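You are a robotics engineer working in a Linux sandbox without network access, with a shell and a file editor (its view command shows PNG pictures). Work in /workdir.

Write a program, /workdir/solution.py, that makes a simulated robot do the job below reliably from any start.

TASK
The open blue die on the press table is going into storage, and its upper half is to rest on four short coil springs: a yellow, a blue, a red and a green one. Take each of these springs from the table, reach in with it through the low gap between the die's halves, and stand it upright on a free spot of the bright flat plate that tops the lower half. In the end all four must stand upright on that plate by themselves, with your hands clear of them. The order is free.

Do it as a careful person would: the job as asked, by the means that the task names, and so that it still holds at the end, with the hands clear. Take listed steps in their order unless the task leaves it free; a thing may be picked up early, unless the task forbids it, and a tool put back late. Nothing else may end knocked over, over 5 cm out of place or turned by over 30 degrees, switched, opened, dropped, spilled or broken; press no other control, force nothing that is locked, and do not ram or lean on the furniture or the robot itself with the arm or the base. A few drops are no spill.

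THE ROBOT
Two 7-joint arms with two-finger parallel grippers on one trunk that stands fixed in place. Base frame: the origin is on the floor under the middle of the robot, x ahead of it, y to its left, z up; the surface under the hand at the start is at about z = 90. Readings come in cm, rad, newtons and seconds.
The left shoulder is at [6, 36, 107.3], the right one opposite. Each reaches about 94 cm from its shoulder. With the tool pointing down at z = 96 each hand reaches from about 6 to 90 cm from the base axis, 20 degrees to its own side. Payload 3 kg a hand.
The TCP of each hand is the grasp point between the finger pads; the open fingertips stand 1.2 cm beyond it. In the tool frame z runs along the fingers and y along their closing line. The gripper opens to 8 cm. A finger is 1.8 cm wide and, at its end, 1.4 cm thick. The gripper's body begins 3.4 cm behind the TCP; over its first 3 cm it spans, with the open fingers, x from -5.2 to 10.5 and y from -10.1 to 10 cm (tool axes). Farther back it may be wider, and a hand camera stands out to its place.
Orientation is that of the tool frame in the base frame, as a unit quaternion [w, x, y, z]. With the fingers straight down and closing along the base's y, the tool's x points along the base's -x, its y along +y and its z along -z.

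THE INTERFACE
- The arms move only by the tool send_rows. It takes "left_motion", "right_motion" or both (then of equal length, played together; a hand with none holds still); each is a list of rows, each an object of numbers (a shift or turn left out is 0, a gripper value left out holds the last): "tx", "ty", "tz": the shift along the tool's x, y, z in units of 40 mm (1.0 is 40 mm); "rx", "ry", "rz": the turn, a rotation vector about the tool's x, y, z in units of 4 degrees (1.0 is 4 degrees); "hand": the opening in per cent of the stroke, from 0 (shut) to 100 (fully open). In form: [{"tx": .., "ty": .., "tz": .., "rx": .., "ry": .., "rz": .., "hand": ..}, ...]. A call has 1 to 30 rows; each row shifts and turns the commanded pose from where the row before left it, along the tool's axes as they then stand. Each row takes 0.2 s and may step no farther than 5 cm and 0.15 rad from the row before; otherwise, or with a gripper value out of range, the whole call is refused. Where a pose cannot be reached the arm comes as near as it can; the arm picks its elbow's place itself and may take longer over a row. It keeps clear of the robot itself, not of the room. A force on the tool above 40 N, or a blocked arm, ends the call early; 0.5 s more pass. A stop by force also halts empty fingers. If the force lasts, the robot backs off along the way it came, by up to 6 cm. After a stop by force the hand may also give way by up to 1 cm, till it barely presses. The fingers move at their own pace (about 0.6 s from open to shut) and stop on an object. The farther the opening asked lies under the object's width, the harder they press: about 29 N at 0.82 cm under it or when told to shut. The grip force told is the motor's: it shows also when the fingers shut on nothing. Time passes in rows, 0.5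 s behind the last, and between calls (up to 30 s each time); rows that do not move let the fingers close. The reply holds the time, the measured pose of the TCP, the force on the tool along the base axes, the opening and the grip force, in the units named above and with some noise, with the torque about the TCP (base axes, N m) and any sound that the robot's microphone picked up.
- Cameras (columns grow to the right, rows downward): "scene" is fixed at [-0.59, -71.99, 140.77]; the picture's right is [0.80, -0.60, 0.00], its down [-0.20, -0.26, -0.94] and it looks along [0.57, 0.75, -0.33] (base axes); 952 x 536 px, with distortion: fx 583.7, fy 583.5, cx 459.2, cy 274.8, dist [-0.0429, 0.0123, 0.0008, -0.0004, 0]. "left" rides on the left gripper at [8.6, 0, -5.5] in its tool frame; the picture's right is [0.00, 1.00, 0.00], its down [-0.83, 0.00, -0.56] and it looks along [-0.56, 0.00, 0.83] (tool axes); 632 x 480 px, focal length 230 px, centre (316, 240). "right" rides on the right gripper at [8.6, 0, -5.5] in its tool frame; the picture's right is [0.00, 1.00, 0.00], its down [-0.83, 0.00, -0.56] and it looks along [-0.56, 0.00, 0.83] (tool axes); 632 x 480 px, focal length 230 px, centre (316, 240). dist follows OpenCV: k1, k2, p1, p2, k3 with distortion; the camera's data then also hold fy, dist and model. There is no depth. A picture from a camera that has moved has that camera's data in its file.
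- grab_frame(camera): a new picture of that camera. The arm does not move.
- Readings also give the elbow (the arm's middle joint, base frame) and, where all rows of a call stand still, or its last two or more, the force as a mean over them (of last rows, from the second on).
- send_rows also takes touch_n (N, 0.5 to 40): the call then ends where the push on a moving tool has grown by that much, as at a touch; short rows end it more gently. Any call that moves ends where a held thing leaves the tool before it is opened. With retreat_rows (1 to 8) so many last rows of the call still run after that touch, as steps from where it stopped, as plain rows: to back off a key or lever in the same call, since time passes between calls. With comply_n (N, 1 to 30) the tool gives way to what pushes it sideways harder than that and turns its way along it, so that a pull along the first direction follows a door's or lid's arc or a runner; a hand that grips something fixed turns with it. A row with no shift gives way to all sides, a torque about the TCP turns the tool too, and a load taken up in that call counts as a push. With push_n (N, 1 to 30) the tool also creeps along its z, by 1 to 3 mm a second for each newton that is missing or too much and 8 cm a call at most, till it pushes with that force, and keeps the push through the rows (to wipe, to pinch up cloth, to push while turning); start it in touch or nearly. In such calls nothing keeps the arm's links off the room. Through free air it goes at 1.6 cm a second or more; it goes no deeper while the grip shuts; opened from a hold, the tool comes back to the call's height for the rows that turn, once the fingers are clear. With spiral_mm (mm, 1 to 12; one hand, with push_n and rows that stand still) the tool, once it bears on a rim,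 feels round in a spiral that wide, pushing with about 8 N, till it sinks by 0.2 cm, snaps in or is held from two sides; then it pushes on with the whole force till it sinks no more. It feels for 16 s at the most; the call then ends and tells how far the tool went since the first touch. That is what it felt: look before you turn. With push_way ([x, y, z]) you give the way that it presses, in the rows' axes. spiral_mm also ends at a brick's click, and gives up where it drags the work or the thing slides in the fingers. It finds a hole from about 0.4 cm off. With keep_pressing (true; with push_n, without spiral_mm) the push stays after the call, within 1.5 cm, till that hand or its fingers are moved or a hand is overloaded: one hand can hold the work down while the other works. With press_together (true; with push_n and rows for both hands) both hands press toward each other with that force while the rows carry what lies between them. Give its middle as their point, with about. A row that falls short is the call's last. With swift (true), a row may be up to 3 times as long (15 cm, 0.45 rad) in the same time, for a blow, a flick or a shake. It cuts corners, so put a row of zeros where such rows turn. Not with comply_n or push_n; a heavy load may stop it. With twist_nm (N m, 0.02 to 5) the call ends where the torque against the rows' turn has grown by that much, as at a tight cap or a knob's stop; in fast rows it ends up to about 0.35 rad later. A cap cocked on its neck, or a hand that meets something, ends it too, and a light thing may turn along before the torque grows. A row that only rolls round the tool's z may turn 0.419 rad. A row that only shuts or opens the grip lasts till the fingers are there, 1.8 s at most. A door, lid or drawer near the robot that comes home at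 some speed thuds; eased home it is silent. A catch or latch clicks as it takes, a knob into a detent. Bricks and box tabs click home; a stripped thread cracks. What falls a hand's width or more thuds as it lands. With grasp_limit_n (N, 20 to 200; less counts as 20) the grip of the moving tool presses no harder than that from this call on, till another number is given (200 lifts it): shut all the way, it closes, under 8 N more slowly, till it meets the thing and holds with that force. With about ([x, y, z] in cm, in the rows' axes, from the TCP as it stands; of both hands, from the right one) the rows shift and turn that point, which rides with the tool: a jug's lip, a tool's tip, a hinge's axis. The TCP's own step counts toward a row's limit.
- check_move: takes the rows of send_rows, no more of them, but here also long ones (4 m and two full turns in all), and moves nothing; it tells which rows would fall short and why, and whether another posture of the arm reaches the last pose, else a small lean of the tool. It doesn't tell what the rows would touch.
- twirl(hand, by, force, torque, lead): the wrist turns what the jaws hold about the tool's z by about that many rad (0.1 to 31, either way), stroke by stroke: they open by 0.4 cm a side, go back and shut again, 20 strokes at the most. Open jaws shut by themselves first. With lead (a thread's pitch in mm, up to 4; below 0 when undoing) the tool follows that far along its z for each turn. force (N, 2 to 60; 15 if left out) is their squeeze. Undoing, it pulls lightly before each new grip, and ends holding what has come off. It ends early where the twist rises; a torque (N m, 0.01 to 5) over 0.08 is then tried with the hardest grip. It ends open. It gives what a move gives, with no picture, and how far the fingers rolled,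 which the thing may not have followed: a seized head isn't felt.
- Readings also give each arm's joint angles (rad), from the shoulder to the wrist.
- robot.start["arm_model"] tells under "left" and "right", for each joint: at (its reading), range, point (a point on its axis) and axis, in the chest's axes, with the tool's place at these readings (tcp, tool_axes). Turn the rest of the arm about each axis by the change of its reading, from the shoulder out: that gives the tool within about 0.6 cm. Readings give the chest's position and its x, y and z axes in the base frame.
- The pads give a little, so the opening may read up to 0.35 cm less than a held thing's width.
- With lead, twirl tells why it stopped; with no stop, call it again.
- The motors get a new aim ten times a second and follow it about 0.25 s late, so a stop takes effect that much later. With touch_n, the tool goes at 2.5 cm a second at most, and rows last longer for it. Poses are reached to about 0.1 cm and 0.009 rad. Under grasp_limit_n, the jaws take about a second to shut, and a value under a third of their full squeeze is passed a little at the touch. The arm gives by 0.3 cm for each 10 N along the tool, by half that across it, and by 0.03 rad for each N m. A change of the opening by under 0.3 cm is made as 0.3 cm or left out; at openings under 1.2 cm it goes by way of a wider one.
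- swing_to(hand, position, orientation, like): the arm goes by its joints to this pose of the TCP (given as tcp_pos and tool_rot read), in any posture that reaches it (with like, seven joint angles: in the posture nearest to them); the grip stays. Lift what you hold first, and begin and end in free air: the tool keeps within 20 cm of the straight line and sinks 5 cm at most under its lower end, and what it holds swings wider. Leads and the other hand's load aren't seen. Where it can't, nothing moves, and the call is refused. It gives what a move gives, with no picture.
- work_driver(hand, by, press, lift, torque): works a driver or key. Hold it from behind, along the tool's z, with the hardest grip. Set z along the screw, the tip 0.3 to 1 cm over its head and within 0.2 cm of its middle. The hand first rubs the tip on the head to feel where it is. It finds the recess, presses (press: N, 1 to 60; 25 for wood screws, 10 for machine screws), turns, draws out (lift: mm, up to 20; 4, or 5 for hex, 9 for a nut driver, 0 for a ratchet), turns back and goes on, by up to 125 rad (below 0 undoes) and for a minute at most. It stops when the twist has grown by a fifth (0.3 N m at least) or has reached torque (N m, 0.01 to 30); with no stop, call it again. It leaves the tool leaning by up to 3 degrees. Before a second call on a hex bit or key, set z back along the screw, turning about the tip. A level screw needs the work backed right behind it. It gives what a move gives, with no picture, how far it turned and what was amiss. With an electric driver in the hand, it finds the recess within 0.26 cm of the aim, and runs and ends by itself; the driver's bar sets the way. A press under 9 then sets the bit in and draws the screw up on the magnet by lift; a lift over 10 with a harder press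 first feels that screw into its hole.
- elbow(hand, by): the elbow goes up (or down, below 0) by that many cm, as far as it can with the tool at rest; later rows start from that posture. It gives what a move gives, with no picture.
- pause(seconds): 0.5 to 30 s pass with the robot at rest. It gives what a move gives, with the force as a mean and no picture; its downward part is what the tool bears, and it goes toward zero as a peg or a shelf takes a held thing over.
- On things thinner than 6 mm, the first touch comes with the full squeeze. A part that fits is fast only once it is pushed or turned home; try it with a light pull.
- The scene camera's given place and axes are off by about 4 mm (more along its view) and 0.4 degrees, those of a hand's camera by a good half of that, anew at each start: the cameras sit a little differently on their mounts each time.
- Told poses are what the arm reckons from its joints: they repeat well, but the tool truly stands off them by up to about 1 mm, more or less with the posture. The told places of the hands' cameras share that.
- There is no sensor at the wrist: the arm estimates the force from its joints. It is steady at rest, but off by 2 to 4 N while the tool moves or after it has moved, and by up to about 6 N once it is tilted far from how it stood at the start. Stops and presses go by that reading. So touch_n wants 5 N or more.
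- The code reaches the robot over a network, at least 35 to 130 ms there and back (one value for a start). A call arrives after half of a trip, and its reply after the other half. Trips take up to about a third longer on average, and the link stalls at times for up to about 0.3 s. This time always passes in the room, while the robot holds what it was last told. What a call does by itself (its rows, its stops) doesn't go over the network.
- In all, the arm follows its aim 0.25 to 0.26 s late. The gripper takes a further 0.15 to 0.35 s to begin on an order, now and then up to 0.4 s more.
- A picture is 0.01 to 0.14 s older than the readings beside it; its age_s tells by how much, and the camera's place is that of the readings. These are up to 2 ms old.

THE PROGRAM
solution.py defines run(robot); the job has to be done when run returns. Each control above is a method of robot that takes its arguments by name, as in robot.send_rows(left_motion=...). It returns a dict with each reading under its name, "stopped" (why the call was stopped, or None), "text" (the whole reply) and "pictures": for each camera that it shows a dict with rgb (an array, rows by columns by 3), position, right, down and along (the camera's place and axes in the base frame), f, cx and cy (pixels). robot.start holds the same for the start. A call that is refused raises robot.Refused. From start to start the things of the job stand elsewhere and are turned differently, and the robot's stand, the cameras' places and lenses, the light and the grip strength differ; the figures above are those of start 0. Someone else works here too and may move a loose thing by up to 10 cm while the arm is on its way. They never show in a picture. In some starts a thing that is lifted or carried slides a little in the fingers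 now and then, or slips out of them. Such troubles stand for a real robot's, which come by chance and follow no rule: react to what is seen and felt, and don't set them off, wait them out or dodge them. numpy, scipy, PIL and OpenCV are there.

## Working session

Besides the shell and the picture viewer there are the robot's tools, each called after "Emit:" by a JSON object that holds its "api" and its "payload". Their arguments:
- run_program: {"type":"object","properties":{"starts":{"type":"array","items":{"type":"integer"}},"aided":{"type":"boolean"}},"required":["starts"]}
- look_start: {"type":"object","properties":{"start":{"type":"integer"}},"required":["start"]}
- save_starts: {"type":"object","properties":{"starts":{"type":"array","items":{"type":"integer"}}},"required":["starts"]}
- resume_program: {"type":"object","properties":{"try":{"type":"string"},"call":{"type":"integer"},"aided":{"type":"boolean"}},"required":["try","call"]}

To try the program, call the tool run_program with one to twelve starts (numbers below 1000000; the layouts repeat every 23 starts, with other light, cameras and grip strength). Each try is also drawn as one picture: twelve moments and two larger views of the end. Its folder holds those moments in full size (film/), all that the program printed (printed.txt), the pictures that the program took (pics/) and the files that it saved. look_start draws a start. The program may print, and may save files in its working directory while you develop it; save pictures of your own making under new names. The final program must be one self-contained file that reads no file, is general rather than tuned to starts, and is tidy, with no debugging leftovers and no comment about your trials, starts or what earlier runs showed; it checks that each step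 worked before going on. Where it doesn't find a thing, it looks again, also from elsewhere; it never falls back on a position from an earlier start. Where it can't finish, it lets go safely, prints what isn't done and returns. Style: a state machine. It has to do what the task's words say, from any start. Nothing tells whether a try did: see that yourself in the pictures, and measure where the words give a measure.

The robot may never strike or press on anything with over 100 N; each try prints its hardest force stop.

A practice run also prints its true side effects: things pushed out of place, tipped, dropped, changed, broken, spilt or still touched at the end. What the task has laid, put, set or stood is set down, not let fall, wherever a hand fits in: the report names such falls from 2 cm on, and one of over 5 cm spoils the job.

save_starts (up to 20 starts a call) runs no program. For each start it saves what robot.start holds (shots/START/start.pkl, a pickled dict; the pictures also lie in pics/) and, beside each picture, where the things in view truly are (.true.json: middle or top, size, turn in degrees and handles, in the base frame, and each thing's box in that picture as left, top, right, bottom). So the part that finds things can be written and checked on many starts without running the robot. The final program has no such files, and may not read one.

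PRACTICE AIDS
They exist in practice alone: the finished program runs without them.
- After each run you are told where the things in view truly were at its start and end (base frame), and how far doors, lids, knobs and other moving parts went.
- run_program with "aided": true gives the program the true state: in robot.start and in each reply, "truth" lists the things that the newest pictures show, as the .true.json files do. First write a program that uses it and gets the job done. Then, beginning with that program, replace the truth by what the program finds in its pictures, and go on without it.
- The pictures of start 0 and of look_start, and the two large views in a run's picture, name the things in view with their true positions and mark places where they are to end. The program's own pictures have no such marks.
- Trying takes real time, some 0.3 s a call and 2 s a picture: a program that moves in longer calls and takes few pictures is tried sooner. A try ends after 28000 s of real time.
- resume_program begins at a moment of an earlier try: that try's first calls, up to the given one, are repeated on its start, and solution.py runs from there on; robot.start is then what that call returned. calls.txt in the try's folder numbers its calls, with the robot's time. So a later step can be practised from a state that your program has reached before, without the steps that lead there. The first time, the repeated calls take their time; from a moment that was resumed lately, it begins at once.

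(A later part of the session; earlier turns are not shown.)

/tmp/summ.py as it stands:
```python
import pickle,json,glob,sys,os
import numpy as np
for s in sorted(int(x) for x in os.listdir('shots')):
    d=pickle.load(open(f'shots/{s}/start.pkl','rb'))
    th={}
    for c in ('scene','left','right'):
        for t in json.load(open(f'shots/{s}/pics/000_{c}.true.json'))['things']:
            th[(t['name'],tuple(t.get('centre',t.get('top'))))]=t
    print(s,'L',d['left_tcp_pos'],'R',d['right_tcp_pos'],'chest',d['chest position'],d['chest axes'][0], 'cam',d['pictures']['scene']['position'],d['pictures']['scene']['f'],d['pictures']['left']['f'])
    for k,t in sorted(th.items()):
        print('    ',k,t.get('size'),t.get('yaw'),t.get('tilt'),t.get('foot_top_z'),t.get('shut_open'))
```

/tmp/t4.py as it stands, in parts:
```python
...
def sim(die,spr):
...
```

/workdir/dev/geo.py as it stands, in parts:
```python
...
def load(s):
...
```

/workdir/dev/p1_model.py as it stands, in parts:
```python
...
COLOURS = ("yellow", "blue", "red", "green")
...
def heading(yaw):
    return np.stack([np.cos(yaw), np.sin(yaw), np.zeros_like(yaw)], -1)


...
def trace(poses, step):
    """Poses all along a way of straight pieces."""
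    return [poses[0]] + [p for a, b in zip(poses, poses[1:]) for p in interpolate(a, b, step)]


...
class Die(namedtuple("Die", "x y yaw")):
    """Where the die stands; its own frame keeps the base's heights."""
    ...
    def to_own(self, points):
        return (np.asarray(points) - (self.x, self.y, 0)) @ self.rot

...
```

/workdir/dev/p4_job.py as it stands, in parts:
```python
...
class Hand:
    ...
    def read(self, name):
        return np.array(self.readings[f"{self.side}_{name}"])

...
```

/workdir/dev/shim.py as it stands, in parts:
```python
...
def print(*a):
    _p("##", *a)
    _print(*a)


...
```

```bash
cd /workdir; cat dev/p3_vision.py
```

```text
# ---------------------------------------------------------------- seeing

# Each paint as its hue (degrees) and least strength in the plane of log(G/R), log(B/G).
PAINTS = {"die": (7, 0.08), "blue": (57, 0.1), "red": (188, 0.135), "yellow": (257, 0.135), "green": (316, 0.1)}
VIVID = 1.6
# The lower half as a camera in front of it sees it, hindmost first: box, painted or bare.
DIE_LOOKS = (((-22.6, 20, -17.3, -13.8, 92, 101.5), 1), ((-22.6, 20, -0.1, 3.4, 92, 101.5), 1),
             ((-22.6, 20, 17.1, 20.6, 92, 101.5), 1), ((-23, 23, -26.3, 26.3, 101.5, 105.5), 1),
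             ((-17.2, 17.2, -18.2, 18.2, 105.5, PLATE_Z), 0),
             ((-21.8, -17.2, 18.3, 22.9, 105.5, PLATE_Z), 0), ((-21.8, -17.2, -22.9, -18.3, 105.5, PLATE_Z), 0),
             ((-22.4, -17.6, -13.8, 13.8, 105.5, 110.5), 1))
FINGER_ROW, PALM_ROW = 305, 405   # of a hand's picture, where the gripper begins to show
SIDES = heading(np.linspace(0, 2 * np.pi, 24, endpoint=False))[:, :2]


def sample(image, pixels):
    return cv2.remap(image, pixels[None].astype(np.float32), None, cv2.INTER_LINEAR)[0]


class View:
    """A picture from a hand's camera, with the hand's state at that time."""

    def __init__(self, picture, pose, width):
        self.pose, self.width = pose, width
        self.origin = np.array(picture["position"])
        self.axes = np.column_stack([picture["right"], picture["down"], picture["along"]])
        self.focal, self.centre = picture["f"], np.array([picture["cx"], picture["cy"]])
        rgb = cv2.GaussianBlur(picture["rgb"].astype(np.float32), (0, 0), 0.8) + 1
        self.rgb = rgb / np.median(rgb[::4, ::4] / rgb[::4, ::4, 1:2], axis=(0, 1))
        steps = np.diff(np.log(self.rgb + 60), axis=2)
        self.tint = steps[..., 0] + 1j * steps[..., 1]

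    def project(self, points):
        local = (points - self.origin) @ self.axes
        return self.centre + self.focal * local[:, :2] / np.maximum(local[:, 2:], 0.5)

    def ray(self, pixel):
        return self.axes @ np.r_[(pixel - self.centre) / self.focal, 1]

    def fill(self, mask, points, value):
        corners = cv2.convexHull(np.round(16 * self.project(points)).astype(np.int32))
        cv2.fillConvexPoly(mask, corners, value, shift=4)

    def paint(self, name):
        """How strongly each pixel shows a paint, in units of the least strength that counts."""
        hue, least = PAINTS[name]
        turned = self.tint * np.exp(-1j * np.radians(hue))
        return np.where(np.abs(turned.imag) < 0.45 * turned.real, turned.real / least, 0).astype(np.float32)

    def screened(self):
        """Pixels where a thing may go on unseen: at the picture's edge or behind the gripper."""
        mask = np.ones(self.tint.shape, np.uint8)
        mask[1:PALM_ROW, 1:-1] = 0
        for side in (1, -1):
            self.fill(mask, finger_points(self.width) * (1, side, 1) @ self.pose.rot.T + self.pose.pos, 1)
        return cv2.dilate(mask, np.ones((9, 9), np.uint8)) > 0


def find_die(views):
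    """Fits the lower half's painted parts to the pictures; None if they do not show it."""
    votes = [np.where(view.paint("die")[:FINGER_ROW] > 1, 1.0, -1.0) for view in views]

    def agreement(place):
        total = count = 0
        for view, vote in zip(views, votes):
            mask = np.zeros(vote.shape, np.uint8)
            for box, painted in DIE_LOOKS:
                view.fill(mask, Die(*place).to_base(list(product(box[:2], box[2:4], box[4:]))), painted)
            total, count = total + vote[mask > 0].sum(), count + mask.sum()
        return total, count

    place = np.array(max(product(range(60, 110, 3), range(-24, 31, 3), [0.0]), key=agreement))
    moves = np.array(list(product((0, -1, 1), repeat=3))) * (1, 1, 0.04)
    for step in (2, 2, 1, 1, 1, 0.5, 0.5, 0.25, 0.25, 0.12, 0.12):
        place = max(place + step * moves, key=agreement)
    total, count = agreement(place)
    return Die(*place) if total > max(0.5 * count, 3000) else None


class Patch:
    """A patch of paint, described by how far it extends toward each of SIDES."""

    def __init__(self, view, pixels, screened):
        self.view, self.middle, self.area = view, pixels.mean(0), len(pixels)
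        extents = pixels @ SIDES.T
        self.extent = extents.max(0) + 0.5
        columns, rows = pixels[extents.argmax(0)].T
        self.free = ~screened[rows, columns]

    def misfit(self, spring):
        """By how many cm the spring's outline misses the patch's; behind a screen it may be larger."""
        outline = self.view.project(rim_points(spring))
        excess = (outline @ SIDES.T).max(0) - self.extent
        depth = (spring.centre - self.view.origin) @ self.view.axes[:, 2]
        return np.where(self.free, excess, np.minimum(excess, 0)) * max(depth, 5) / self.view.focal

    def fit(self, model, guess):
        """The spring, of those that `model` makes of some numbers, that fits best; and how well."""
        result = least_squares(lambda numbers: self.misfit(model(numbers)), guess,
                               loss="soft_l1", f_scale=0.1, ftol=1e-3, max_nfev=20)
        return np.sqrt(2 * result.cost / max(self.free.sum(), 1)), model(result.x)


def patches(view, colour, screened):
    """The largest patches of a spring's paint, without the fainter glow around them."""
    strength = cv2.medianBlur(view.paint(colour), 3)
    count, labels = cv2.connectedComponents(cv2.dilate((strength > 1).astype(np.uint8), np.ones((5, 5))))
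    vivid = np.bincount(labels[strength > VIVID], minlength=count)
    for label in np.argsort(-vivid)[:10]:
        if vivid[label] > 20:
            inside = (labels == label) & (strength > 1)
            inside &= strength > 0.47 * np.percentile(strength[inside], 80)
            yield Patch(view, np.argwhere(inside)[:, ::-1], screened)


def resting_fits(patch, die):
    """Springs that would explain a patch, standing or lying on one of the press's surfaces."""
    view = patch.view
    ray = view.ray(patch.middle)
    for level, (height, turns) in product(LEVELS, ((LENGTH / 2, [None]), (LYING_HEIGHT, (0, 1, 2)))):
        depth = (level + height - view.origin[2]) / ray[2]
        guess = view.origin + depth * ray
        if depth < 3 or not 4 < patch.area * (depth / view.focal) ** 2 < 90 or not die.has_surface(guess, level, 3):
            continue
        for turn in turns:
            error, spring = patch.fit(
                lambda n: Spring(np.r_[n[:2], level + height], UP if turn is None else heading(n[2])),
                guess[:2] if turn is None else np.r_[guess[:2], turn])
            if die.has_surface(spring.centre, level, 1) and not die.hides(spring.centre, view.origin):
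                yield error, spring


def open_patches(view, colour, share):
    """Patches with at least that share of their outline free of the gripper and the other springs."""
    others = np.any([view.paint(other) > VIVID for other in COLOURS if other != colour], axis=0)
    others = cv2.dilate(cv2.medianBlur(others.astype(np.uint8), 3), np.ones((9, 9), np.uint8)) > 0
    return [patch for patch in patches(view, colour, view.screened() | others) if patch.free.mean() > share]


def find_spring(view, colour, die, upright=True):
    """The spring of that colour where the picture shows enough of it, else None.

    From halfway above, a standing and a lying spring have much the same outline; `upright` decides then.
    """
    fits = [fit for patch in open_patches(view, colour, 0.55) for fit in resting_fits(patch, die)]
    error, spring = min(fits, key=lambda fit: fit[0] + 0.12 * (is_upright(fit[1]) != upright), default=(np.inf, None))
    return spring if error < 0.33 else None


def stands_there(view, colour, spring):
    """Whether the paint shows all round the spring's top and, unless another hides it, at its foot."""
    paints = {name: cv2.dilate(cv2.medianBlur(view.paint(name), 3), np.ones((5, 5))) for name in COLOURS}
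    toward = heading(yaw_of(view.origin - spring.centre))
    for aside, above in product((0, -0.4, 0.4), (0, -0.4, 0.4, -0.8, 0.8)):
        centre = spring.centre + aside * np.cross(UP, toward) + above * UP
        top = view.project(ring_points(Spring(centre, UP), 1.6, 2.8, 24))
        foot = view.project(centre + RADIUS * toward - np.outer((1.8, 2.2, 2.6), UP))
        if (np.mean(sample(paints[colour], top) > 0.5) > 0.6
                and any(np.median(sample(paint, foot)) > 1.3 for paint in paints.values())):
            return True
    return False


def held_spring(view, colour):
    """The spring between the fingers; None if the picture does not show it there."""
    pos, rot = view.pose
    seat, axis = pos + rot @ SEATED.centre, rot @ SEATED.axis
    for patch in patches(view, colour, np.zeros(view.tint.shape, bool)):
        error, spring = patch.fit(lambda centre: Spring(centre, axis), seat)
        if error < 0.2 and np.linalg.norm(spring.centre - seat) < LENGTH:
            return spring
    return None


def top_evidence(view, spring):
    """Above 0 if the upper end of a held spring is its top, below 0 if it is its foot.

    A top is glossy on the wire's tip and matt in the bore; a foot is the other way round.
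    """
    def paleness(*radii):
        rgb = np.array([sample(view.rgb, view.project(ring_points(spring, radius, LENGTH / 2, 180))) for radius in radii])
        return np.log(rgb.min(2) / rgb.max(2)).mean(0)

    face, bore = paleness(1.45, 1.55, 1.65, 1.75), paleness(1.12, 1.2, 1.28)
    outward = ring_points(spring, 1, 0, 180) - spring.centre
    in_sight = outward @ heading(yaw_of(view.origin - spring.centre)) < 0.4
    sharp, broad = (gaussian_filter1d(face, width, order=1, mode="wrap") for width in (1, 3))
    steps = broad - sharp
    tip = (steps.max() + steps.min()) / np.median(np.abs(steps))
    return 100 * (face.mean() - bore[in_sight].mean() - 0.16) + np.clip(0.7 * tip, -10, 10)
```

```bash
cd /workdir; cat dev/p4_job.py; cat dev/summ.py; ls runs
```

```text
# ---------------------------------------------------------------- the robot

class Trouble(Exception):
    """A step went wrong; the job goes on from a fresh look."""


def rotation_of(quaternion):
    return Rotation.from_quat(np.roll(quaternion, -1)).as_matrix()


def rows_between(start, poses):
    """The rows of send_rows that lead through the poses."""
    rows = []
    for a, b in zip([start] + poses, poses):
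        shift = a.rot.T @ (b.pos - a.pos) / 4
        turn = Rotation.from_matrix(a.rot.T @ b.rot).as_rotvec(degrees=True) / 4
        rows.append(dict(zip(("tx", "ty", "tz", "rx", "ry", "rz"), np.r_[shift, turn].tolist())))
    return rows


class Hand:
    """One arm of the robot with its gripper and camera."""

    def __init__(self, robot, side):
        self.robot, self.side, self.arm = robot, side, Arm(side)
        self.readings = robot.start

    def read(self, name):
        return np.array(self.readings[f"{self.side}_{name}"])

    @property
    def pose(self):
        return Pose(self.read("tcp_pos"), rotation_of(self.read("tool_rot")))

    @property
    def joints(self):
        return self.read("joint angles")

    @property
    def width(self):
        return float(self.read("gripper_width"))

    def send(self, rows, **options):
        self.readings = self.robot.send_rows(**{f"{self.side}_motion": rows}, **options)
        return self.readings["stopped"]

    def slide(self, poses, step=2.0, **options):
        """Moves along straight pieces; tells why it was stopped, if it was."""
        rows = rows_between(self.pose, trace([self.pose] + list(poses), step)[1:])
        for first in range(0, len(rows), 30):
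            stopped = self.send(rows[first:first + 30], **options)
            if stopped:
                return stopped
        return None

    def go(self, *poses, **options):
        """Moves along straight pieces and makes sure of having arrived."""
        stopped = self.slide(poses, **options)
        if stopped or np.linalg.norm(self.pose.pos - poses[-1].pos) > 0.6:
            raise Trouble(f"the {self.side} hand did not arrive, {(stopped or 'out of reach').split(';')[0]}")

    def swing(self, joints):
        pos, rot = self.arm.tool_poses(joints[None])[0]
        self.readings = self.robot.swing_to(
            hand=self.side, position=pos.tolist(), like=joints.tolist(),
            orientation=np.roll(Rotation.from_matrix(rot).as_quat(), 1).tolist())
        if self.readings["stopped"] or np.linalg.norm(self.pose.pos - pos) > 1:
            raise Trouble(f"the {self.side} arm did not finish its swing")

    def open_to(self, width):
        if abs(width - self.width) > 0.3:
            self.send([{"hand": 100 * width / 8}])

    def look(self):
        picture = self.robot.grab_frame(camera=self.side)["pictures"][self.side]
        return View(picture, self.pose, self.width)


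# ---------------------------------------------------------------- the job

MOST_TRIES, MOST_TROUBLES = 16, 80   # for one hand and one spring; in all
HUNCH = 8                            # the weight of a guess at a fallen spring's top
LOOKOUTS = ((-45, 0), (-45, 24), (-45, -24), (-32, 10), (-32, -10), (-42, 48), (-42, -48))


def reversed_spring(spring):
    return spring._replace(axis=-spring.axis)


def turned_like(spring, before):
    """Points a spring's axis toward its likely top: one that topples falls top first."""
    lead = before.axis
    if is_upright(before) and not is_upright(spring):
        lead = (spring.centre - before.centre) * before.axis[2]
    return reversed_spring(spring) if spring.axis @ lead < -0.5 else spring


class Job:
    """The state machine: each state is a method that returns the next state."""

    def __init__(self, robot):
        self.robot = robot
        self.hands = [Hand(robot, side) for side in ("right", "left")]
        self.hand = self.hands[0]    # the one at work; the other is parked
        self.die = None
        self.springs = {}            # colour: where that spring was last seen or felt
        self.sureness = dict.fromkeys(COLOURS, np.inf)   # that its axis points to its top
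        self.missing = set(COLOURS)  # springs that have to be looked for
        self.stood = set()           # springs that were stood on the plate
        self.tries = Counter()       # by hand and colour
        self.colour = None           # of the spring being worked on
        self.plan = NO_PLAN
        self.goal = None             # for which the hand has left the free air
        self.grip = None             # in which the spring is held
        self.seat = None             # where the camera first saw it in the hand

    # ---- what is known

    def is_placed(self, colour):
        return colour in self.stood - self.missing

    def is_holding(self):
        return 1.7 * RADIUS < self.hand.width < self.grip.opening - 0.5

    def open_tasks(self):
        return [(hand, colour) for hand, colour in product(self.hands, COLOURS)
                if not self.is_placed(colour) and self.tries[hand, colour] < MOST_TRIES]

    def other(self, hand):
        return self.hands[hand is self.hands[0]]

    def room(self, hand, without=None):
        springs = [self.springs[colour] for colour in COLOURS if colour not in self.missing and colour != without]
        return Room(hand.arm, self.die, springs, self.other(hand).arm.balls(PARK_POSTURE[None])[0])

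    def note(self, view):
        """Takes the places of the springs still to do from a picture; tells which it shows."""
        seen = set()
        for colour in [colour for colour in COLOURS if not self.is_placed(colour)]:
            before = self.springs.get(colour)
            if colour in self.stood and stands_there(view, colour, before):
                seen.add(colour)
            elif spring := find_spring(view, colour, self.die, upright=before is None or is_upright(before)):
                self.springs[colour] = turned_like(spring, before or spring)
                if is_upright(spring) != is_upright(before or spring):
                    self.sureness[colour] = HUNCH
                self.stood.discard(colour)
                seen.add(colour)
        self.missing -= seen
        return seen

    def inspect(self):
        """Makes sure that the spring sits in the fingers as it did, and weighs which end is its top."""
        view = self.hand.look()
        spring = held_spring(view, self.colour)
        if spring is None:
            raise Trouble(f"the {self.colour} spring does not sit straight in the fingers")
        seat = view.pose.rot.T @ (spring.centre - view.pose.pos)
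        if self.seat is None:
            self.seat = seat if np.linalg.norm(seat - SEATED.centre) < 2 * CARRY_GAP else SEATED.centre
        if np.linalg.norm(seat - self.seat) > CARRY_GAP - 0.1:
            raise Trouble(f"the {self.colour} spring has slid in the fingers")
        self.sureness[self.colour] += facing(self.grip) * top_evidence(view, spring)
        if self.sureness[self.colour] < 0:
            self.sureness[self.colour] *= -1
            self.grip = self.grip._replace(seat=reversed_spring(self.grip.seat))

    # ---- moves

    def employ(self, hand):
        if hand is not self.hand:
            self.travel(PARK_POSTURE)
            self.hand = hand

    def travel(self, posture):
        """Swings the empty hand's arm to a posture through free air."""
        if np.abs(self.hand.joints - posture).max() > 0.1:
            clearance, route = plan_route(self.room(self.hand), self.hand.joints, posture)
            if clearance < 0:
                raise Trouble(f"the {self.hand.side} arm has no free way")
            for joints in route:
                self.hand.swing(joints)

    def back_out(self):
        """Returns to free air along the way to the goal."""
        if self.goal:
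            way, here = way_to(self.die, self.goal, self.grip is not None), self.hand.pose.pos
            detours = [np.linalg.norm(here - a.pos) + np.linalg.norm(here - b.pos) - np.linalg.norm(a.pos - b.pos)
                       for a, b in zip(way, way[1:])]
            self.hand.go(*way[np.argmin(detours)::-1])
            self.goal = None

    def lower(self):
        """Lowers the spring from the goal till it bears; a touch that comes too early is felt for again."""
        for _ in range(2):
            if not self.hand.slide([lifted(self.goal, -2 * CARRY_GAP)], step=0.12, touch_n=5):
                raise Trouble(f"the {self.colour} spring did not come to rest")
            if self.goal.pos[2] - self.hand.pose.pos[2] > CARRY_GAP / 2:
                return

    def release(self):
        """Lets go of the spring where it rests and backs out."""
        if not self.is_holding():
            raise Trouble(f"the {self.colour} spring has left the fingers")
        self.springs[self.colour] = carried(lifted(self.goal, -CARRY_GAP), self.grip.seat)
        self.hand.open_to(self.grip.opening)
        self.grip = None
        self.back_out()

    # ---- states

    def survey(self):
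        """Finds the die and the springs, then makes room for one arm to work."""
        views = [View(self.robot.start["pictures"][hand.side], hand.pose, hand.width) for hand in self.hands]
        for _ in range(3):
            self.die = find_die(views)
            if self.die:
                break
            for hand in self.hands:
                hand.go(Pose(hand.pose.pos + hand.arm.flip * (-3, -4, 0), hand.pose.rot))
            views = [hand.look() for hand in self.hands]
        else:
            print("The die is not to be seen.")
            return None
        for view in views:
            self.note(view)
        for hand in self.hands:
            hand.go(*hand.arm.tool_poses(PARK_POSTURE[None]), step=3)
            hand.open_to(STANDING_GRIP.opening)
        return self.choose

    def search(self):
        """Looks over the table and the plate from several places; after that it is the other hand's turn."""
        sought = {colour for _, colour in self.open_tasks()} & self.missing
        for x, y in LOOKOUTS:
            plan = best(plan_reach(self.room(self.hand), self.die.to_base((x, y, 104)), yaw, STANDING_GRIP)
                        for yaw in fan(60, 20))
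            if plan.quality > 0:
                self.travel(plan.posture)
                sought -= self.note(self.hand.look())
            if not sought:
                return self.choose
        self.tries.update({(self.hand, colour): MOST_TRIES // 2 for colour in sought})
        self.employ(self.other(self.hand))
        return self.choose

    def choose(self):
        """Picks the spring and the hand that have most room."""
        tasks = self.open_tasks()
        if not tasks:
            return self.finish
        if any(colour in self.missing for _, colour in tasks):
            return self.search
        options = []
        for hand, colour in tasks:
            room, spring = self.room(hand, colour), self.springs[colour]
            plan = plan_pick(room, spring)
            if plan.quality < 0.25 and free_spots(room):
                fetch = plan_fetch(room, spring)
                plan = best([plan, fetch._replace(quality=0.25 * fetch.quality)])
            liking = (1.1 if hand is self.hand else 1) - 0.004 * abs(self.die.to_own(spring.centre)[1])
            options.append((plan.quality * liking * 0.93 ** self.tries[hand, colour], hand, colour, plan))
        merit, hand, self.colour, self.plan = max(options, key=lambda option: option[0])
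        if merit <= 0:
            self.missing.update(colour for _, colour in tasks)
            self.tries.update(dict.fromkeys(tasks, MOST_TRIES // 2))
            return self.choose
        self.tries[hand, self.colour] += 1
        self.employ(hand)
        return self.approach

    def approach(self):
        """Comes near the spring, looks again, and puts the fingers round it."""
        hand, colour, (_, way, posture, grip) = self.hand, self.colour, self.plan
        planned = self.springs[colour]
        self.travel(posture)
        hand.open_to(grip.opening)
        self.goal = way[-1]
        hand.go(way[-2])
        if colour not in self.note(hand.look()):
            self.missing.add(colour)
            raise Trouble(f"the {colour} spring is not to be seen")
        spring = self.springs[colour]
        if np.linalg.norm(spring.centre - planned.centre) > 1.5 or spring.axis @ planned.axis < 0.95:
            raise Trouble(f"the {colour} spring is not as it was")
        turn = 0 if is_upright(spring) else yaw_of(spring.axis) - yaw_of(planned.axis)
        goal = seating(spring.centre, Rotation.from_rotvec(turn * UP).as_matrix() @ self.goal.rot, grip)
        way = way_to(self.die, goal, False)[-2:]
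        if self.room(hand, colour).hand_gap(trace(way, 2), outline(grip, False)) < 0:
            raise Trouble(f"there is no room round the {colour} spring")
        self.goal = goal
        hand.go(*way, touch_n=10)
        return self.take

    def take(self):
        """Grips the spring and lifts it."""
        self.grip, self.seat = self.plan.grip, None
        self.hand.open_to(0)
        if not self.is_holding():
            raise Trouble(f"the fingers missed the {self.colour} spring")
        if self.grip.pitch == PITCH:
            self.inspect()
        self.back_out()
        return self.carry

    def carry(self):
        """Brings the spring low over the table to the front of the die, if it is held so that it can stand."""
        self.plan = plan_place(self.room(self.hand, self.colour), self.hand.joints)
        if not facing(self.grip) or self.plan.quality <= 0:
            return self.put_down
        self.hand.go(*self.plan.way[:2])
        self.inspect()
        return self.enter if facing(self.grip) > 0 else self.put_down

    def enter(self):
        """Brings the spring up and over the plate, checks how it sits, and reaches in with it."""
        gate, over, near, self.goal = self.plan.way[2:]
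        self.hand.go(gate, over)
        self.inspect()
        if facing(self.grip) < 0:
            raise Trouble(f"the {self.colour} spring is the wrong way up")
        self.hand.go(near, self.goal, touch_n=9)
        return self.place

    def place(self):
        """Stands the spring on the plate and checks that all springs there stand."""
        self.lower()
        self.release()
        self.stood.add(self.colour)
        view = self.hand.look()
        self.missing.update(colour for colour in self.stood if not stands_there(view, colour, self.springs[colour]))
        return self.choose

    def put_down(self):
        """Puts the spring back on the table, to take it anew. One that has slid down bears early."""
        hand = self.hand
        self.plan = plan_put_down(self.room(hand, self.colour), hand.joints, self.grip)
        if self.plan.quality <= 0:
            return self.finish
        hand.go(*self.plan.way[:2])
        self.goal = self.plan.way[-1]
        if not hand.slide([self.goal], touch_n=9):
            self.lower()
        elif hand.pose.pos[2] - self.goal.pos[2] > LENGTH - 2:
            raise Trouble(f"something is in the way of the {self.colour} spring")
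        self.release()
        return self.choose

    def recover(self):
        """After any trouble: back to free air, and on from what the hand feels."""
        hand = self.hand
        if self.grip and not self.is_holding():
            self.springs[self.colour] = carried(hand.pose, self.grip.seat)
            self.sureness[self.colour] = HUNCH
            self.missing.add(self.colour)
            hand.open_to(self.grip.opening)
            self.grip = None
            self.goal = self.goal or at_height(hand.pose, 0)
        try:
            self.back_out()
        finally:
            self.goal = None
        return self.put_down if self.grip else self.choose

    def finish(self):
        """Leaves the hand empty and clear of the die."""
        hand = self.hand
        if self.grip:
            hand.slide([lifted(hand.pose, TABLE_Z - hand.pose.pos[2])], step=0.5, touch_n=6)
            self.goal = lifted(hand.pose, CARRY_GAP)
            self.release()
        self.travel(PARK_POSTURE)
        return None

    def run(self):
        state, troubles = self.survey, 0
        while state:
            try:
                state = state()
            except (Trouble, self.robot.Refused) as trouble:
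                print(f"Trouble: {trouble}.")
                troubles += 1
                if self.die is None or state == self.finish:
                    break
                state = self.recover if troubles < MOST_TROUBLES else self.finish
        undone = [colour for colour in COLOURS if not self.is_placed(colour)]
        print(f"Not on the plate: {', '.join(undone)}." if undone else "All four springs stand on the plate.")


def run(robot):
    Job(robot).run()
import sys,glob,re
for d in sorted(glob.glob('/workdir/runs/%s_*'%sys.argv[1]),key=lambda s:int(s.split('start')[-1])):
    out=[]
    try: L=open(d+'/trace.txt').read().split('\n')
    except Exception: continue
    for l in L:
        if l.startswith('=='):
            w=l.split()
            if w[1]=='approach': out.append('|'+w[2][0])
            elif w[1] in('search','put_down','finish'): out.append(w[1].upper())
            elif w[1]=='place': out.append('P')
        elif l.startswith('## '):
            t=l[3:]
            out.append('<DROP>' if 'left the tool' in t else '<moved>' if 'not as it was' in t else '<OK>' if 'All four' in t else '<'+t.replace('Trouble: ','').replace(' spring','').replace('the ','')[:60]+'>')
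        elif 'evidence' in l: out.append('e'+str(round(float(l.split()[1]))))
        elif 'LIKE-OFF' in l: out.append('LIKEOFF')
    print(d.split('/')[-1],' '.join(out))
003_start0
004_start0
005_start0
005_start1
006_start0
006_start10
006_start11
006_start12
006_start2
006_start3
006_start4
006_start5
006_start6
006_start7
006_start8
006_start9
007_start1
007_start12
007_start14
007_start16
007_start17
007_start3
007_start5
007_start8
008_start0
008_start1
008_start3
008_start8
009_start12
009_start13
009_start15
009_start17
009_start18
009_start19
009_start2
009_start20
009_start21
009_start22
009_start4
009_start5
010_start12
010_start18
010_start19
010_start20
010_start22
010_start5
011_start100
011_start101
011_start102
011_start103
011_start104
011_start105
011_start106
011_start107
011_start108
011_start109
011_start110
011_start111
012_start0
012_start103
012_start107
012_start111
012_start12
012_start13
012_start15
012_start17
012_start2
012_start3
012_start4
012_start8
013_start0
013_start103
013_start107
013_start111
013_start12
013_start13
013_start15
013_start17
013_start2
013_start3
013_start4
013_start8
```

Emit:
{"api": "run_program", "payload": {"starts": [112,113,114,115,116,117,118,119,120,121,122,123]}}

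```text
start 112: the program ran to its end; ended at 212 s after 87 calls; force stops 0; side effects: none; picture: runs/014_start112/film.png
truly, at the start (base frame, cm): short die spring middle [38.0, 27.7, 93.2], turned 30.0 degrees; die nest top [78.0, 8.0, 111.0], turned -90.0 degrees; short die spring middle [39.6, -19.4, 93.2], turned -167.0 degrees; short die spring middle [38.4, 12.1, 93.2], turned -151.0 degrees; short die spring middle [38.5, 1.3, 93.2], turned 48.0 degrees
truly, at the end (base frame, cm): short die spring middle [70.6, 15.4, 114.2], turned -38.0 degrees; die nest top [78.0, 8.0, 111.0], turned -90.0 degrees; short die spring middle [68.4, 8.4, 114.2], turned -154.0 degrees; short die spring middle [73.9, 8.4, 114.2], turned -146.0 degrees; short die spring middle [70.5, 1.4, 114.2], turned 33.0 degrees
truly, parts that move: die lifter pad slides from 0 (shut) to 52 (open) mm: -0 at the start, -0 to -0 on the way, -0 at the end
Trouble: the yellow spring has slid in the fingers.
All four springs stand on the plate.

start 113: the program ran to its end; ended at 232 s after 90 calls; force stops 0; side effects: none; picture: runs/014_start113/film.png
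truly, at the start (base frame, cm): short die spring middle [46.0, 38.2, 93.2], turned 5.0 degrees; die nest top [88.0, 8.0, 111.0], turned -90.0 degrees; short die spring middle [46.5, -5.6, 93.2], turned -30.0 degrees; short die spring middle [46.4, 17.7, 93.2], turned -34.0 degrees; short die spring middle [46.9, 8.4, 93.2], turned 20.0 degrees
truly, at the end (base frame, cm): short die spring middle [77.6, 8.4, 114.2], turned -22.0 degrees; die nest top [88.0, 8.0, 111.0], turned -90.0 degrees; short die spring middle [79.9, 1.3, 114.2], turned -25.0 degrees; short die spring middle [80.1, 15.4, 114.2], turned -53.0 degrees; short die spring middle [83.3, 8.4, 114.2], turned 9.0 degrees
truly, parts that move: die lifter pad slides from 0 (shut) to 52 (open) mm: -0 at the start, -0 to -0 on the way, -0 at the end
Trouble: the right hand did not arrive, stopped in row 7 (right hand): the held thing left the tool.
All four springs stand on the plate.

start 114: the program ran to its end; ended at 453 s after 200 calls; force stops 0; side effects: none; picture: runs/014_start114/film.png
truly, at the start (base frame, cm): short die spring middle [41.5, 30.2, 93.2], turned -103.0 degrees; die nest top [83.0, 8.0, 111.0], turned -90.0 degrees; short die spring middle [42.3, -9.2, 93.2], turned -35.0 degrees; short die spring middle [41.1, 19.6, 93.2], turned 144.0 degrees; short die spring middle [43.0, 12.5, 93.2], turned -175.0 degrees
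truly, at the end (base frame, cm): short die spring middle [75.3, 1.1, 114.2], turned -127.0 degrees; die nest top [83.0, 8.0, 111.0], turned -90.0 degrees; short die spring middle [78.9, 8.1, 114.2], turned -20.0 degrees; short die spring middle [75.5, 15.0, 114.2], turned -12.0 degrees; short die spring middle [73.0, 8.1, 114.2], turned 68.0 degrees
truly, parts that move: die lifter pad slides from 0 (shut) to 52 (open) mm: -0 at the start, -0 to -0 on the way, -0 at the end
Trouble: the right hand did not arrive, stopped in row 7 (right hand): the held thing left the tool.
Trouble: the right hand did not arrive, stopped in row 5 (right hand): the held thing left the tool.
Trouble: the left hand did not arrive, stopped in row 14 (left hand): the held thing left the tool.
Trouble: the left hand did not arrive, stopped in row 6 (left hand): the held thing left the tool.
Trouble: the right hand did not arrive, stopped in row 22 (right hand): the held thing left the tool.
Trouble: the right hand did not arrive, stopped in row 10 (right hand): the held thing left the tool.
All four springs stand on the plate.

start 115: the program ran to its end; ended at 194 s after 74 calls; force stops 0; side effects: none; picture: runs/014_start115/film.png
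truly, at the start (base frame, cm): short die spring middle [43.9, 21.8, 93.2], turned 24.0 degrees; die nest top [83.0, 3.0, 111.0], turned -90.0 degrees; short die spring middle [44.3, -29.2, 93.2], turned -148.0 degrees; short die spring middle [42.7, 7.5, 93.2], turned 71.0 degrees; short die spring middle [44.3, -11.0, 93.2], turned 127.0 degrees
truly, at the end (base frame, cm): short die spring middle [74.4, 10.6, 114.2], turned -20.0 degrees; die nest top [83.0, 3.0, 111.0], turned -90.0 degrees; short die spring middle [71.9, 3.6, 114.2], turned -148.0 degrees; short die spring middle [78.6, 3.5, 114.2], turned 58.0 degrees; short die spring middle [75.0, -3.3, 114.2], turned 143.0 degrees
truly, parts that move: die lifter pad slides from 0 (shut) to 52 (open) mm: -0 at the start, -0 to -0 on the way, -0 at the end
All four springs stand on the plate.

start 116: the program ran to its end; ended at 408 s after 176 calls; force stops 0; side effects: none; picture: runs/014_start116/film.png
truly, at the start (base frame, cm): short die spring middle [43.0, 17.8, 93.2], turned -85.0 degrees; die nest top [83.0, -2.0, 111.0], turned -90.0 degrees; short die spring middle [41.5, -16.1, 93.2], turned -72.0 degrees; short die spring middle [42.2, 0.3, 93.2], turned -24.0 degrees; short die spring middle [43.0, -8.6, 93.2], turned -90.0 degrees
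truly, at the end (base frame, cm): short die spring middle [72.4, -2.2, 114.2], turned 157.0 degrees; short die spring middle [75.1, -9.2, 114.2], turned -37.0 degrees; short die spring middle [78.6, -2.2, 114.2], turned -32.0 degrees; short die spring middle [74.6, 4.6, 114.2], turned -21.0 degrees
truly, parts that move: die lifter pad slides from 0 (shut) to 52 (open) mm: -0 at the start, -0 to -0 on the way, -0 at the end
Trouble: the right hand did not arrive, stopped in row 14 (right hand): the held thing left the tool.
Trouble: the green spring has slid in the fingers.
Trouble: the yellow spring does not sit straight in the fingers.
Trouble: the yellow spring is not as it was.
Trouble: the left hand did not arrive, stopped in row 12 (left hand): the held thing left the tool.
All four springs stand on the plate.

start 117: the program ran to its end; ended at 296 s after 131 calls; force stops 0; side effects: none; picture: runs/014_start117/film.png
truly, at the start (base frame, cm): short die spring middle [40.2, 29.3, 93.2], turned -87.0 degrees; die nest top [78.0, 3.0, 111.0], turned -90.0 degrees; short die spring middle [40.0, -25.4, 93.2], turned -150.0 degrees; short die spring middle [39.1, 12.0, 93.2], turned 121.0 degrees; short die spring middle [39.9, -10.0, 93.2], turned 103.0 degrees; die lifter pad middle [78.0, 3.0, 110.4], slid to -0.0 (shut 0.0, open 5.2)
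truly, at the end (base frame, cm): short die spring middle [68.2, 3.3, 114.2], turned 112.0 degrees; die nest top [78.0, 3.0, 111.0], turned -90.0 degrees; short die spring middle [70.3, 10.3, 114.2], turned -126.0 degrees; short die spring middle [74.2, 3.4, 114.2], turned 109.0 degrees; short die spring middle [70.5, -3.7, 114.2], turned 108.0 degrees
truly, parts that move: die lifter pad slides from 0 (shut) to 52 (open) mm: -0 at the start, -0 to -0 on the way, -0 at the end
Trouble: the right hand did not arrive, stopped in row 7 (right hand): the held thing left the tool.
Trouble: the left hand did not arrive, stopped in row 7 (left hand): the held thing left the tool.
Trouble: the yellow spring has slid in the fingers.
All four springs stand on the plate.

start 118: the program ran to its end; ended at 180 s after 74 calls; force stops 0; side effects: none; picture: runs/014_start118/film.png
truly, at the start (base frame, cm): short die spring middle [38.3, 25.5, 93.2], turned 117.0 degrees; die nest top [78.0, -2.0, 111.0], turned -90.0 degrees; short die spring middle [37.8, -30.8, 93.2], turned -157.0 degrees; short die spring middle [39.5, 3.8, 93.2], turned -112.0 degrees; short die spring middle [38.2, -15.3, 93.2], turned 27.0 degrees
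truly, at the end (base frame, cm): short die spring middle [70.0, 5.1, 114.2], turned 83.0 degrees; die nest top [78.0, -2.0, 111.0], turned -90.0 degrees; short die spring middle [66.8, -1.9, 114.2], turned -126.0 degrees; short die spring middle [73.7, -2.0, 114.2], turned -118.0 degrees; short die spring middle [70.2, -9.0, 114.2], turned 61.0 degrees
truly, parts that move: die lifter pad slides from 0 (shut) to 52 (open) mm: -0 at the start, -0 to -0 on the way, -0 at the end
All four springs stand on the plate.

start 119: the program ran to its end; ended at 172 s after 74 calls; force stops 0; side effects: none; picture: runs/014_start119/film.png
truly, at the start (base frame, cm): short die spring middle [39.0, 8.4, 93.2], turned -109.0 degrees; die nest top [78.0, 3.0, 111.0], turned -90.0 degrees; short die spring middle [39.0, -25.1, 93.2], turned -143.0 degrees; short die spring middle [39.5, -4.9, 93.2], turned 159.0 degrees; short die spring middle [38.3, -11.1, 93.2], turned -91.0 degrees
truly, at the end (base frame, cm): short die spring middle [73.3, 3.0, 114.2], turned -117.0 degrees; die nest top [78.0, 3.0, 111.0], turned -90.0 degrees; short die spring middle [67.7, 3.1, 114.2], turned -122.0 degrees; short die spring middle [69.9, -3.9, 114.2], turned -157.0 degrees; short die spring middle [70.3, 10.2, 114.2], turned -76.0 degrees
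truly, parts that move: die lifter pad slides from 0 (shut) to 52 (open) mm: -0 at the start, -0 to -0 on the way, -0 at the end
All four springs stand on the plate.

start 120: the program ran to its end; ended at 196 s after 71 calls; force stops 0; side effects: none; picture: runs/014_start120/film.png
truly, at the start (base frame, cm): short die spring middle [47.0, 28.2, 93.2], turned 118.0 degrees; die nest top [88.0, -2.0, 111.0], turned -90.0 degrees; short die spring middle [45.3, -27.9, 93.2], turned -121.0 degrees; short die spring middle [46.0, 5.7, 93.2], turned 151.0 degrees; short die spring middle [46.5, -10.7, 93.2], turned -66.0 degrees
truly, at the end (base frame, cm): short die spring middle [80.2, 5.3, 114.2], turned 128.0 degrees; die nest top [88.0, -2.0, 111.0], turned -90.0 degrees; short die spring middle [77.5, -1.8, 114.2], turned -50.0 degrees; short die spring middle [80.3, -8.9, 114.2], turned 142.0 degrees; short die spring middle [83.5, -1.8, 114.2], turned -57.0 degrees
truly, parts that move: die lifter pad slides from 0 (shut) to 52 (open) mm: -0 at the start, -0 to -0 on the way, -0 at the end
All four springs stand on the plate.

start 121: the program ran to its end; ended at 312 s after 131 calls; force stops 0; side effects: none; picture: runs/014_start121/film.png
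truly, at the start (base frame, cm): short die spring middle [44.3, 26.6, 93.2], turned -159.0 degrees; die nest top [83.0, 3.0, 111.0], turned -90.0 degrees; short die spring middle [46.5, -26.1, 93.2], turned -166.0 degrees; short die spring middle [45.3, 13.7, 93.2], turned -57.0 degrees; short die spring middle [45.9, -3.9, 93.2], turned -177.0 degrees
truly, at the end (base frame, cm): short die spring middle [73.0, 3.4, 114.2], turned 68.0 degrees; die nest top [83.0, 3.0, 111.0], turned -90.0 degrees; short die spring middle [75.7, 10.4, 114.2], turned -143.0 degrees; short die spring middle [75.7, -3.7, 114.2], turned -83.0 degrees; short die spring middle [79.0, 3.4, 114.2], turned 174.0 degrees
truly, parts that move: die lifter pad slides from 0 (shut) to 52 (open) mm: -0 at the start, -0 to -0 on the way, -0 at the end
Trouble: the right hand did not arrive, stopped in row 9 (right hand): the held thing left the tool.
Trouble: the right hand did not arrive, stopped in row 10 (right hand): the held thing left the tool.
Trouble: the left hand did not arrive, stopped in row 6 (left hand): the held thing left the tool.
All four springs stand on the plate.

start 122: the program ran to its end; ended at 224 s after 102 calls; force stops 0; side effects: none; picture: runs/014_start122/film.png
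truly, at the start (base frame, cm): short die spring middle [36.1, 34.2, 93.2], turned 83.0 degrees; die nest top [78.0, 8.0, 111.0], turned -90.0 degrees; short die spring middle [38.0, -19.5, 93.2], turned 48.0 degrees; short die spring middle [36.5, 14.6, 93.2], turned -97.0 degrees; short die spring middle [36.9, -3.1, 93.2], turned -129.0 degrees
truly, at the end (base frame, cm): short die spring middle [69.9, 15.2, 114.2], turned 47.0 degrees; die nest top [78.0, 8.0, 111.0], turned -90.0 degrees; short die spring middle [67.5, 8.1, 114.2], turned 69.0 degrees; short die spring middle [73.4, 8.1, 114.2], turned -124.0 degrees; short die spring middle [70.1, 1.0, 114.2], turned -126.0 degrees
truly, parts that move: die lifter pad slides from 0 (shut) to 52 (open) mm: -0 at the start, -0 to -0 on the way, -0 at the end
Trouble: the blue spring has slid in the fingers.
Trouble: the green spring has slid in the fingers.
Trouble: the right hand did not arrive, stopped in row 6 (right hand): the held thing left the tool.
All four springs stand on the plate.

start 123: the program ran to its end; ended at 298 s after 129 calls; force stops 0; side effects: none; picture: runs/014_start123/film.png
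truly, at the start (base frame, cm): short die spring middle [39.4, 26.0, 93.2], turned -48.0 degrees; die nest top [78.0, -2.0, 111.0], turned -90.0 degrees; short die spring middle [38.8, -16.9, 93.2], turned 150.0 degrees; short die spring middle [40.2, 5.9, 93.2], turned -5.0 degrees; short die spring middle [39.8, -10.1, 93.2], turned -98.0 degrees; die lifter pad middle [78.0, -2.0, 110.4], slid to -0.0 (shut 0.0, open 5.2)
truly, at the end (base frame, cm): short die spring middle [67.8, -1.7, 114.2], turned -68.0 degrees; short die spring middle [70.5, -8.6, 114.2], turned -162.0 degrees; short die spring middle [73.8, -1.7, 114.2], turned -10.0 degrees; short die spring middle [70.7, 5.4, 114.2], turned -52.0 degrees
truly, parts that move: die lifter pad slides from 0 (shut) to 52 (open) mm: -0 at the start, -0 to -0 on the way, -0 at the end
Trouble: the red spring has slid in the fingers.
Trouble: the red spring has slid in the fingers.
Trouble: the red spring has slid in the fingers.
Trouble: the green spring has slid in the fingers.
All four springs stand on the plate.
```

View /workdir/runs/014_start114/film.png

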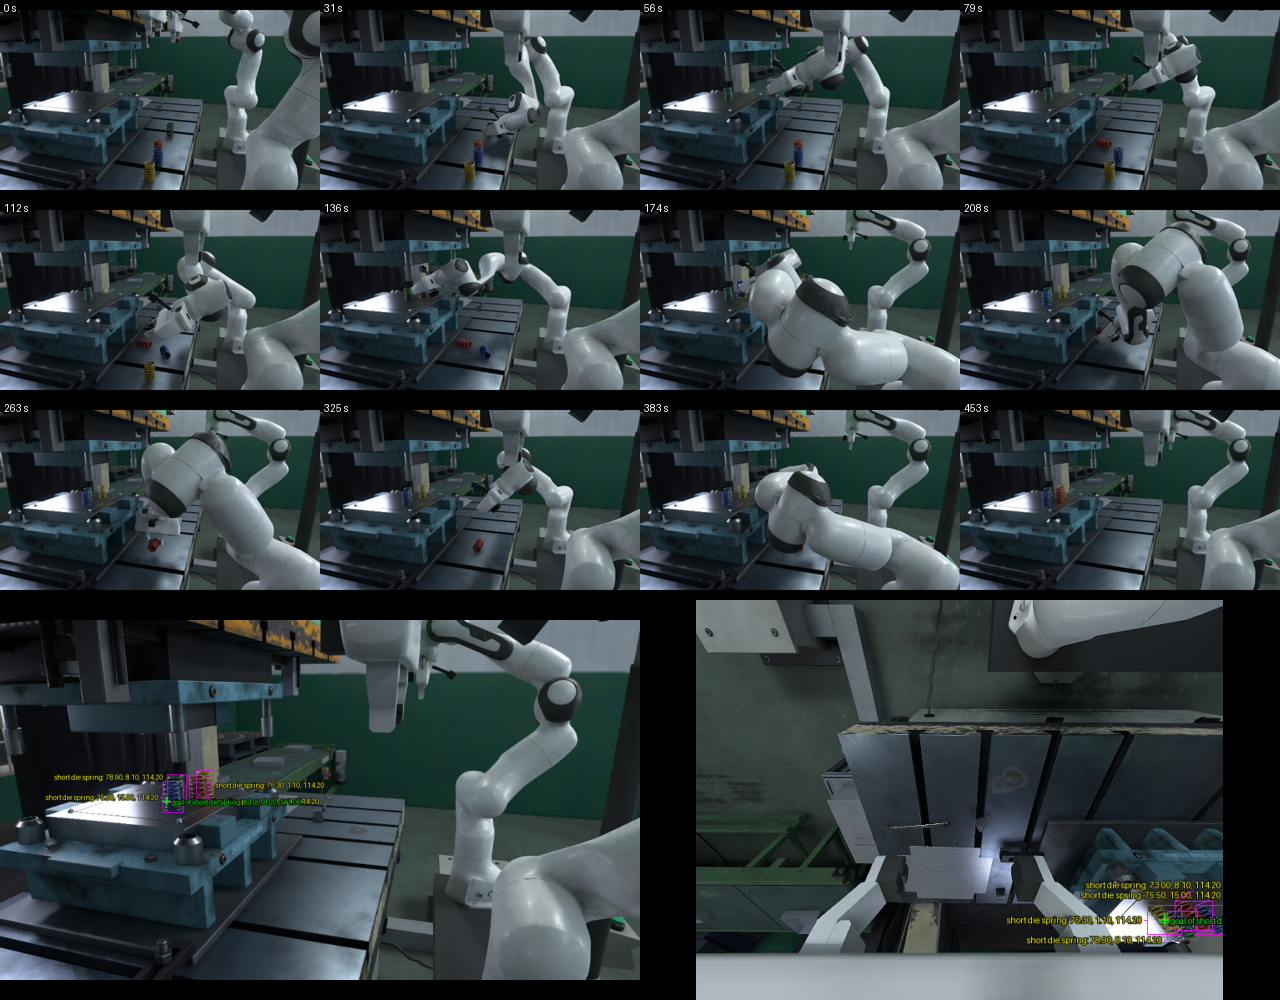

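```bash
cd /workdir; python3 dev/summ.py 014 | sed -E 's/ e-?[0-9]+//g'; grep -h evidence runs/014_*/trace.txt | awk '{print $2}' | sort -n | awk '{a[NR]=$1} END{print NR, a[1],a[2],a[3],a[4],a[5],a[6],a[7],a[8],a[9],a[10], a[int(NR/2)], a[NR]}'
```

```text
014_start112 |b P |r P |y <yellow has slid in fingers.> PUT_DOWN |y P |g P FINISH <OK>
014_start113 |r P |b P |g P |y <DROP> SEARCH |y P FINISH <OK>
014_start114 |g P |r <DROP> SEARCH |b <DROP> SEARCH |y P |b P |r PUT_DOWN <DROP> SEARCH |r <DROP> SEARCH |r PUT_DOWN |r <DROP> SEARCH |r PUT_DOWN |r <DROP> SEARCH |r PUT_DOWN |r PUT_DOWN |r P FINISH <OK>
014_start115 |b P |r P |y P |g P FINISH <OK>
014_start116 |b P |r <DROP> SEARCH |g <green has slid in fingers.> PUT_DOWN |g P |r P |y <yellow does not sit straight in fingers.> PUT_DOWN |y <moved> |y PUT_DOWN |y <DROP> SEARCH |y PUT_DOWN |y PUT_DOWN |y P FINISH <OK>
014_start117 |b P |r P |y <DROP> SEARCH |y <DROP> SEARCH |g P |y PUT_DOWN |y <yellow has slid in fingers.> PUT_DOWN |y P FINISH <OK>
014_start118 |b P |r P |y P |g P FINISH <OK>
014_start119 |y P |b P |r P |g P FINISH <OK>
014_start120 |r P |b P |y P |g P FINISH <OK>
014_start121 |r P |b <DROP> SEARCH |b P |y <DROP> SEARCH |y <DROP> SEARCH |g P |y PUT_DOWN |y P FINISH <OK>
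014_start122 |b <blue has slid in fingers.> PUT_DOWN |b P |r P |y P |g <green has slid in fingers.> PUT_DOWN <DROP> SEARCH |g P FINISH <OK>
014_start123 |b P |r <red has slid in fingers.> PUT_DOWN |r <red has slid in fingers.> PUT_DOWN |r <red has slid in fingers.> PUT_DOWN |r P |g <green has slid in fingers.> PUT_DOWN |g P |y P FINISH <OK>
170 -43.7 -15.9 -13.6 -9.2 -7.6 -5.3 -1.6 -0.1 0.7 1.5 17.0 49.4
```

```bash
cd /workdir; for r in 006 007 008 009 010 011 012 013; do python3 dev/summ.py $r | sed -E 's/ e-?[0-9]+//g' | grep -E "moved|not to be seen|missed" | cut -c1-230; done; cat /tmp/t4.py; cat dev/lib.py
```

```text
006_start2 |r <The red is not where it was.> |r |b |g <lost the> |y |g |r <missed the> |r <missed the> |r <missed the> |g <missed the> |g <missed the> |g <missed the> |y <missed the> |y <missed the> |y <missed the> |y <missed the>
009_start21 |r <it found no way there; nothing moved.> PUT_DOWN |b P |g P |r P |y P FINISH <OK>
012_start111 |r <DROP> SEARCH |b P |y P |g P |r <moved> |r PUT_DOWN <something is in way of red.> SEARCH |r PUT_DOWN |r P FINISH <OK>
exec(open('/workdir/dev/lib.py').read())
R,L=Arm('right'),Arm('left')
def yaw(p): return round(np.degrees(np.arctan2(p.rot[1,2],p.rot[0,2])))
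def sim(die,spr):
    todo={c:Spring(np.array(p,float),UP) for c,p in zip(COLOURS,spr)};done={}
    cur=R;worst=1;out=[]
    while todo:
        opts=[]
        for a,b in ((R,L),(L,R)):
            ob=b.balls(PARK_POSTURE[None])[0]
            for c in todo:
                room=Room(a,die,[s for k,s in todo.items() if k!=c]+list(done.values()),ob)
                pk=plan_pick(room,todo[c])
                opts.append((pk.quality*(1-0.004*abs(todo[c].centre[1]-die.y))*(1.15 if a is cur else 1),a,c,pk,room))
        _,a,c,pk,room=max(opts,key=lambda o:o[0])
        if pk.quality<=0: out.append('FAIL');worst=-1;break
        del todo[c]
        pl=plan_place(room,a.follow(pk.posture[None],trace([pk.way[0],lifted(pk.way[-1],LOW)],3))[0,-1])
        cur=a;p=carried(pl.way[-1],SEATED).centre;p[2]=PLATE_Z+3.2;done[c]=Spring(p,UP)
        worst=min(worst,pk.quality,pl.quality)
        out.append('%s%s %.2f(%d) %.2f(%d,%d) h%.0f'%(a.side[0].upper(),c[0],pk.quality,yaw(pk.way[0]),pl.quality,yaw(pl.way[0]),round(die.to_own(p)[1]),pl.way[1].pos[2]-93.2))
    return worst,out
for s in range(int(sys.argv[1]),int(sys.argv[2])):
    d,die,spr=geo.load(s);t=time.time()
    w,o=sim(Die(die[0],die[1],0),spr);print(s,'%.2f'%w,'%.0fs'%(time.time()-t),' | '.join(o),flush=True)
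import sys,time,glob,pickle;sys.path.insert(0,'/workdir/dev')
exec(''.join(open('/workdir/dev/'+f).read() for f in ('p1_model.py','p2_plan.py','p3_vision.py')))
import geo,logs,mont
np.set_printoptions(precision=2,suppress=True,linewidth=220)
def rot_of(q): return Rotation.from_quat(np.roll(q,-1)).as_matrix()
def start_views(d): return [View(d['pictures'][c],Pose(np.array(d[c+'_tcp_pos']),rot_of(d[c+'_tool_rot'])),d[c+'_gripper_width']) for c in ('right','left')]
def rec_view(r): return View(r['pic'],Pose(r['pos'],r['rot']),r['width'])
```

```bash
cd /workdir; cat > /tmp/mv.py <<'E'
import glob,re,numpy as np,sys
for d in sorted(glob.glob('/workdir/runs/0*_start*')):
    try: L=open(d+'/trace.txt').read().split('\n')
    except Exception: continue
    prev={};touched=set()
    for l in L:
        if l.startswith('== take'): touched.add(l.split()[2])
        if l.startswith('== choose') or l.startswith('== take'):
            cur={c:np.array(v.split(),float) for c,v in re.findall(r"'(\w+)': '\[([^\]]*)\]",l)}
            for c,p in cur.items():
                if c in prev and c not in touched and np.linalg.norm(p-prev[c])>1.5: print(d.split('/')[-1],c,prev[c],p)
                prev[c]=p
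E
python3 /tmp/mv.py; head -30 runs/006_start2/printed.txt | cut -c1-200
```

```text
The red spring is not where it was.
Trouble: lost the spring
Trouble: missed the spring
Trouble: missed the spring
Trouble: missed the spring
Trouble: missed the spring
Trouble: missed the spring
Trouble: missed the spring
Trouble: missed the spring
Trouble: missed the spring
Trouble: missed the spring
Trouble: missed the spring
Trouble: missed the spring
Trouble: missed the spring
Trouble: missed the spring
Trouble: missed the spring
Not done: ['yellow', 'blue', 'red', 'green']
```

```bash
cd /workdir; cat > /tmp/t7.py <<'E'
src=open('/tmp/t4.py').read().split('for s in range')[0]
exec(src)
rng=np.random.default_rng(int(sys.argv[1]))
for k in range(int(sys.argv[2])):
    s=int(rng.integers(23))
    d,die,spr=geo.load(s);spr=[np.array(p,float) for p in spr]
    D=Die(die[0],die[1],0)
    while True:
        i=rng.integers(4);p=spr[i]+rng.uniform(5,10)*heading(rng.uniform(0,6.3))
        o=D.to_own(p)
        if -50.5<o[0]<-28 and all(np.linalg.norm(p-q)>5 for j,q in enumerate(spr) if j!=i): break
    spr[i]=p
    t=time.time();w,out=sim(D,spr)
    print(s,COLOURS[i],o[:2],'%.2f'%w,'%.0fs'%(time.time()-t),' | '.join(out) if w<0.5 else '',flush=True)
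E
(python3 /tmp/t7.py 1 25 > /tmp/o1.txt &  python3 /tmp/t7.py 2 25 > /tmp/o2.txt; wait); cat /tmp/o1.txt /tmp/o2.txt | cut -c1-200
```

```text
Still running in the background as job /tmp/bash_jobs.1000/3b48814f5afd (pid 6540).
```

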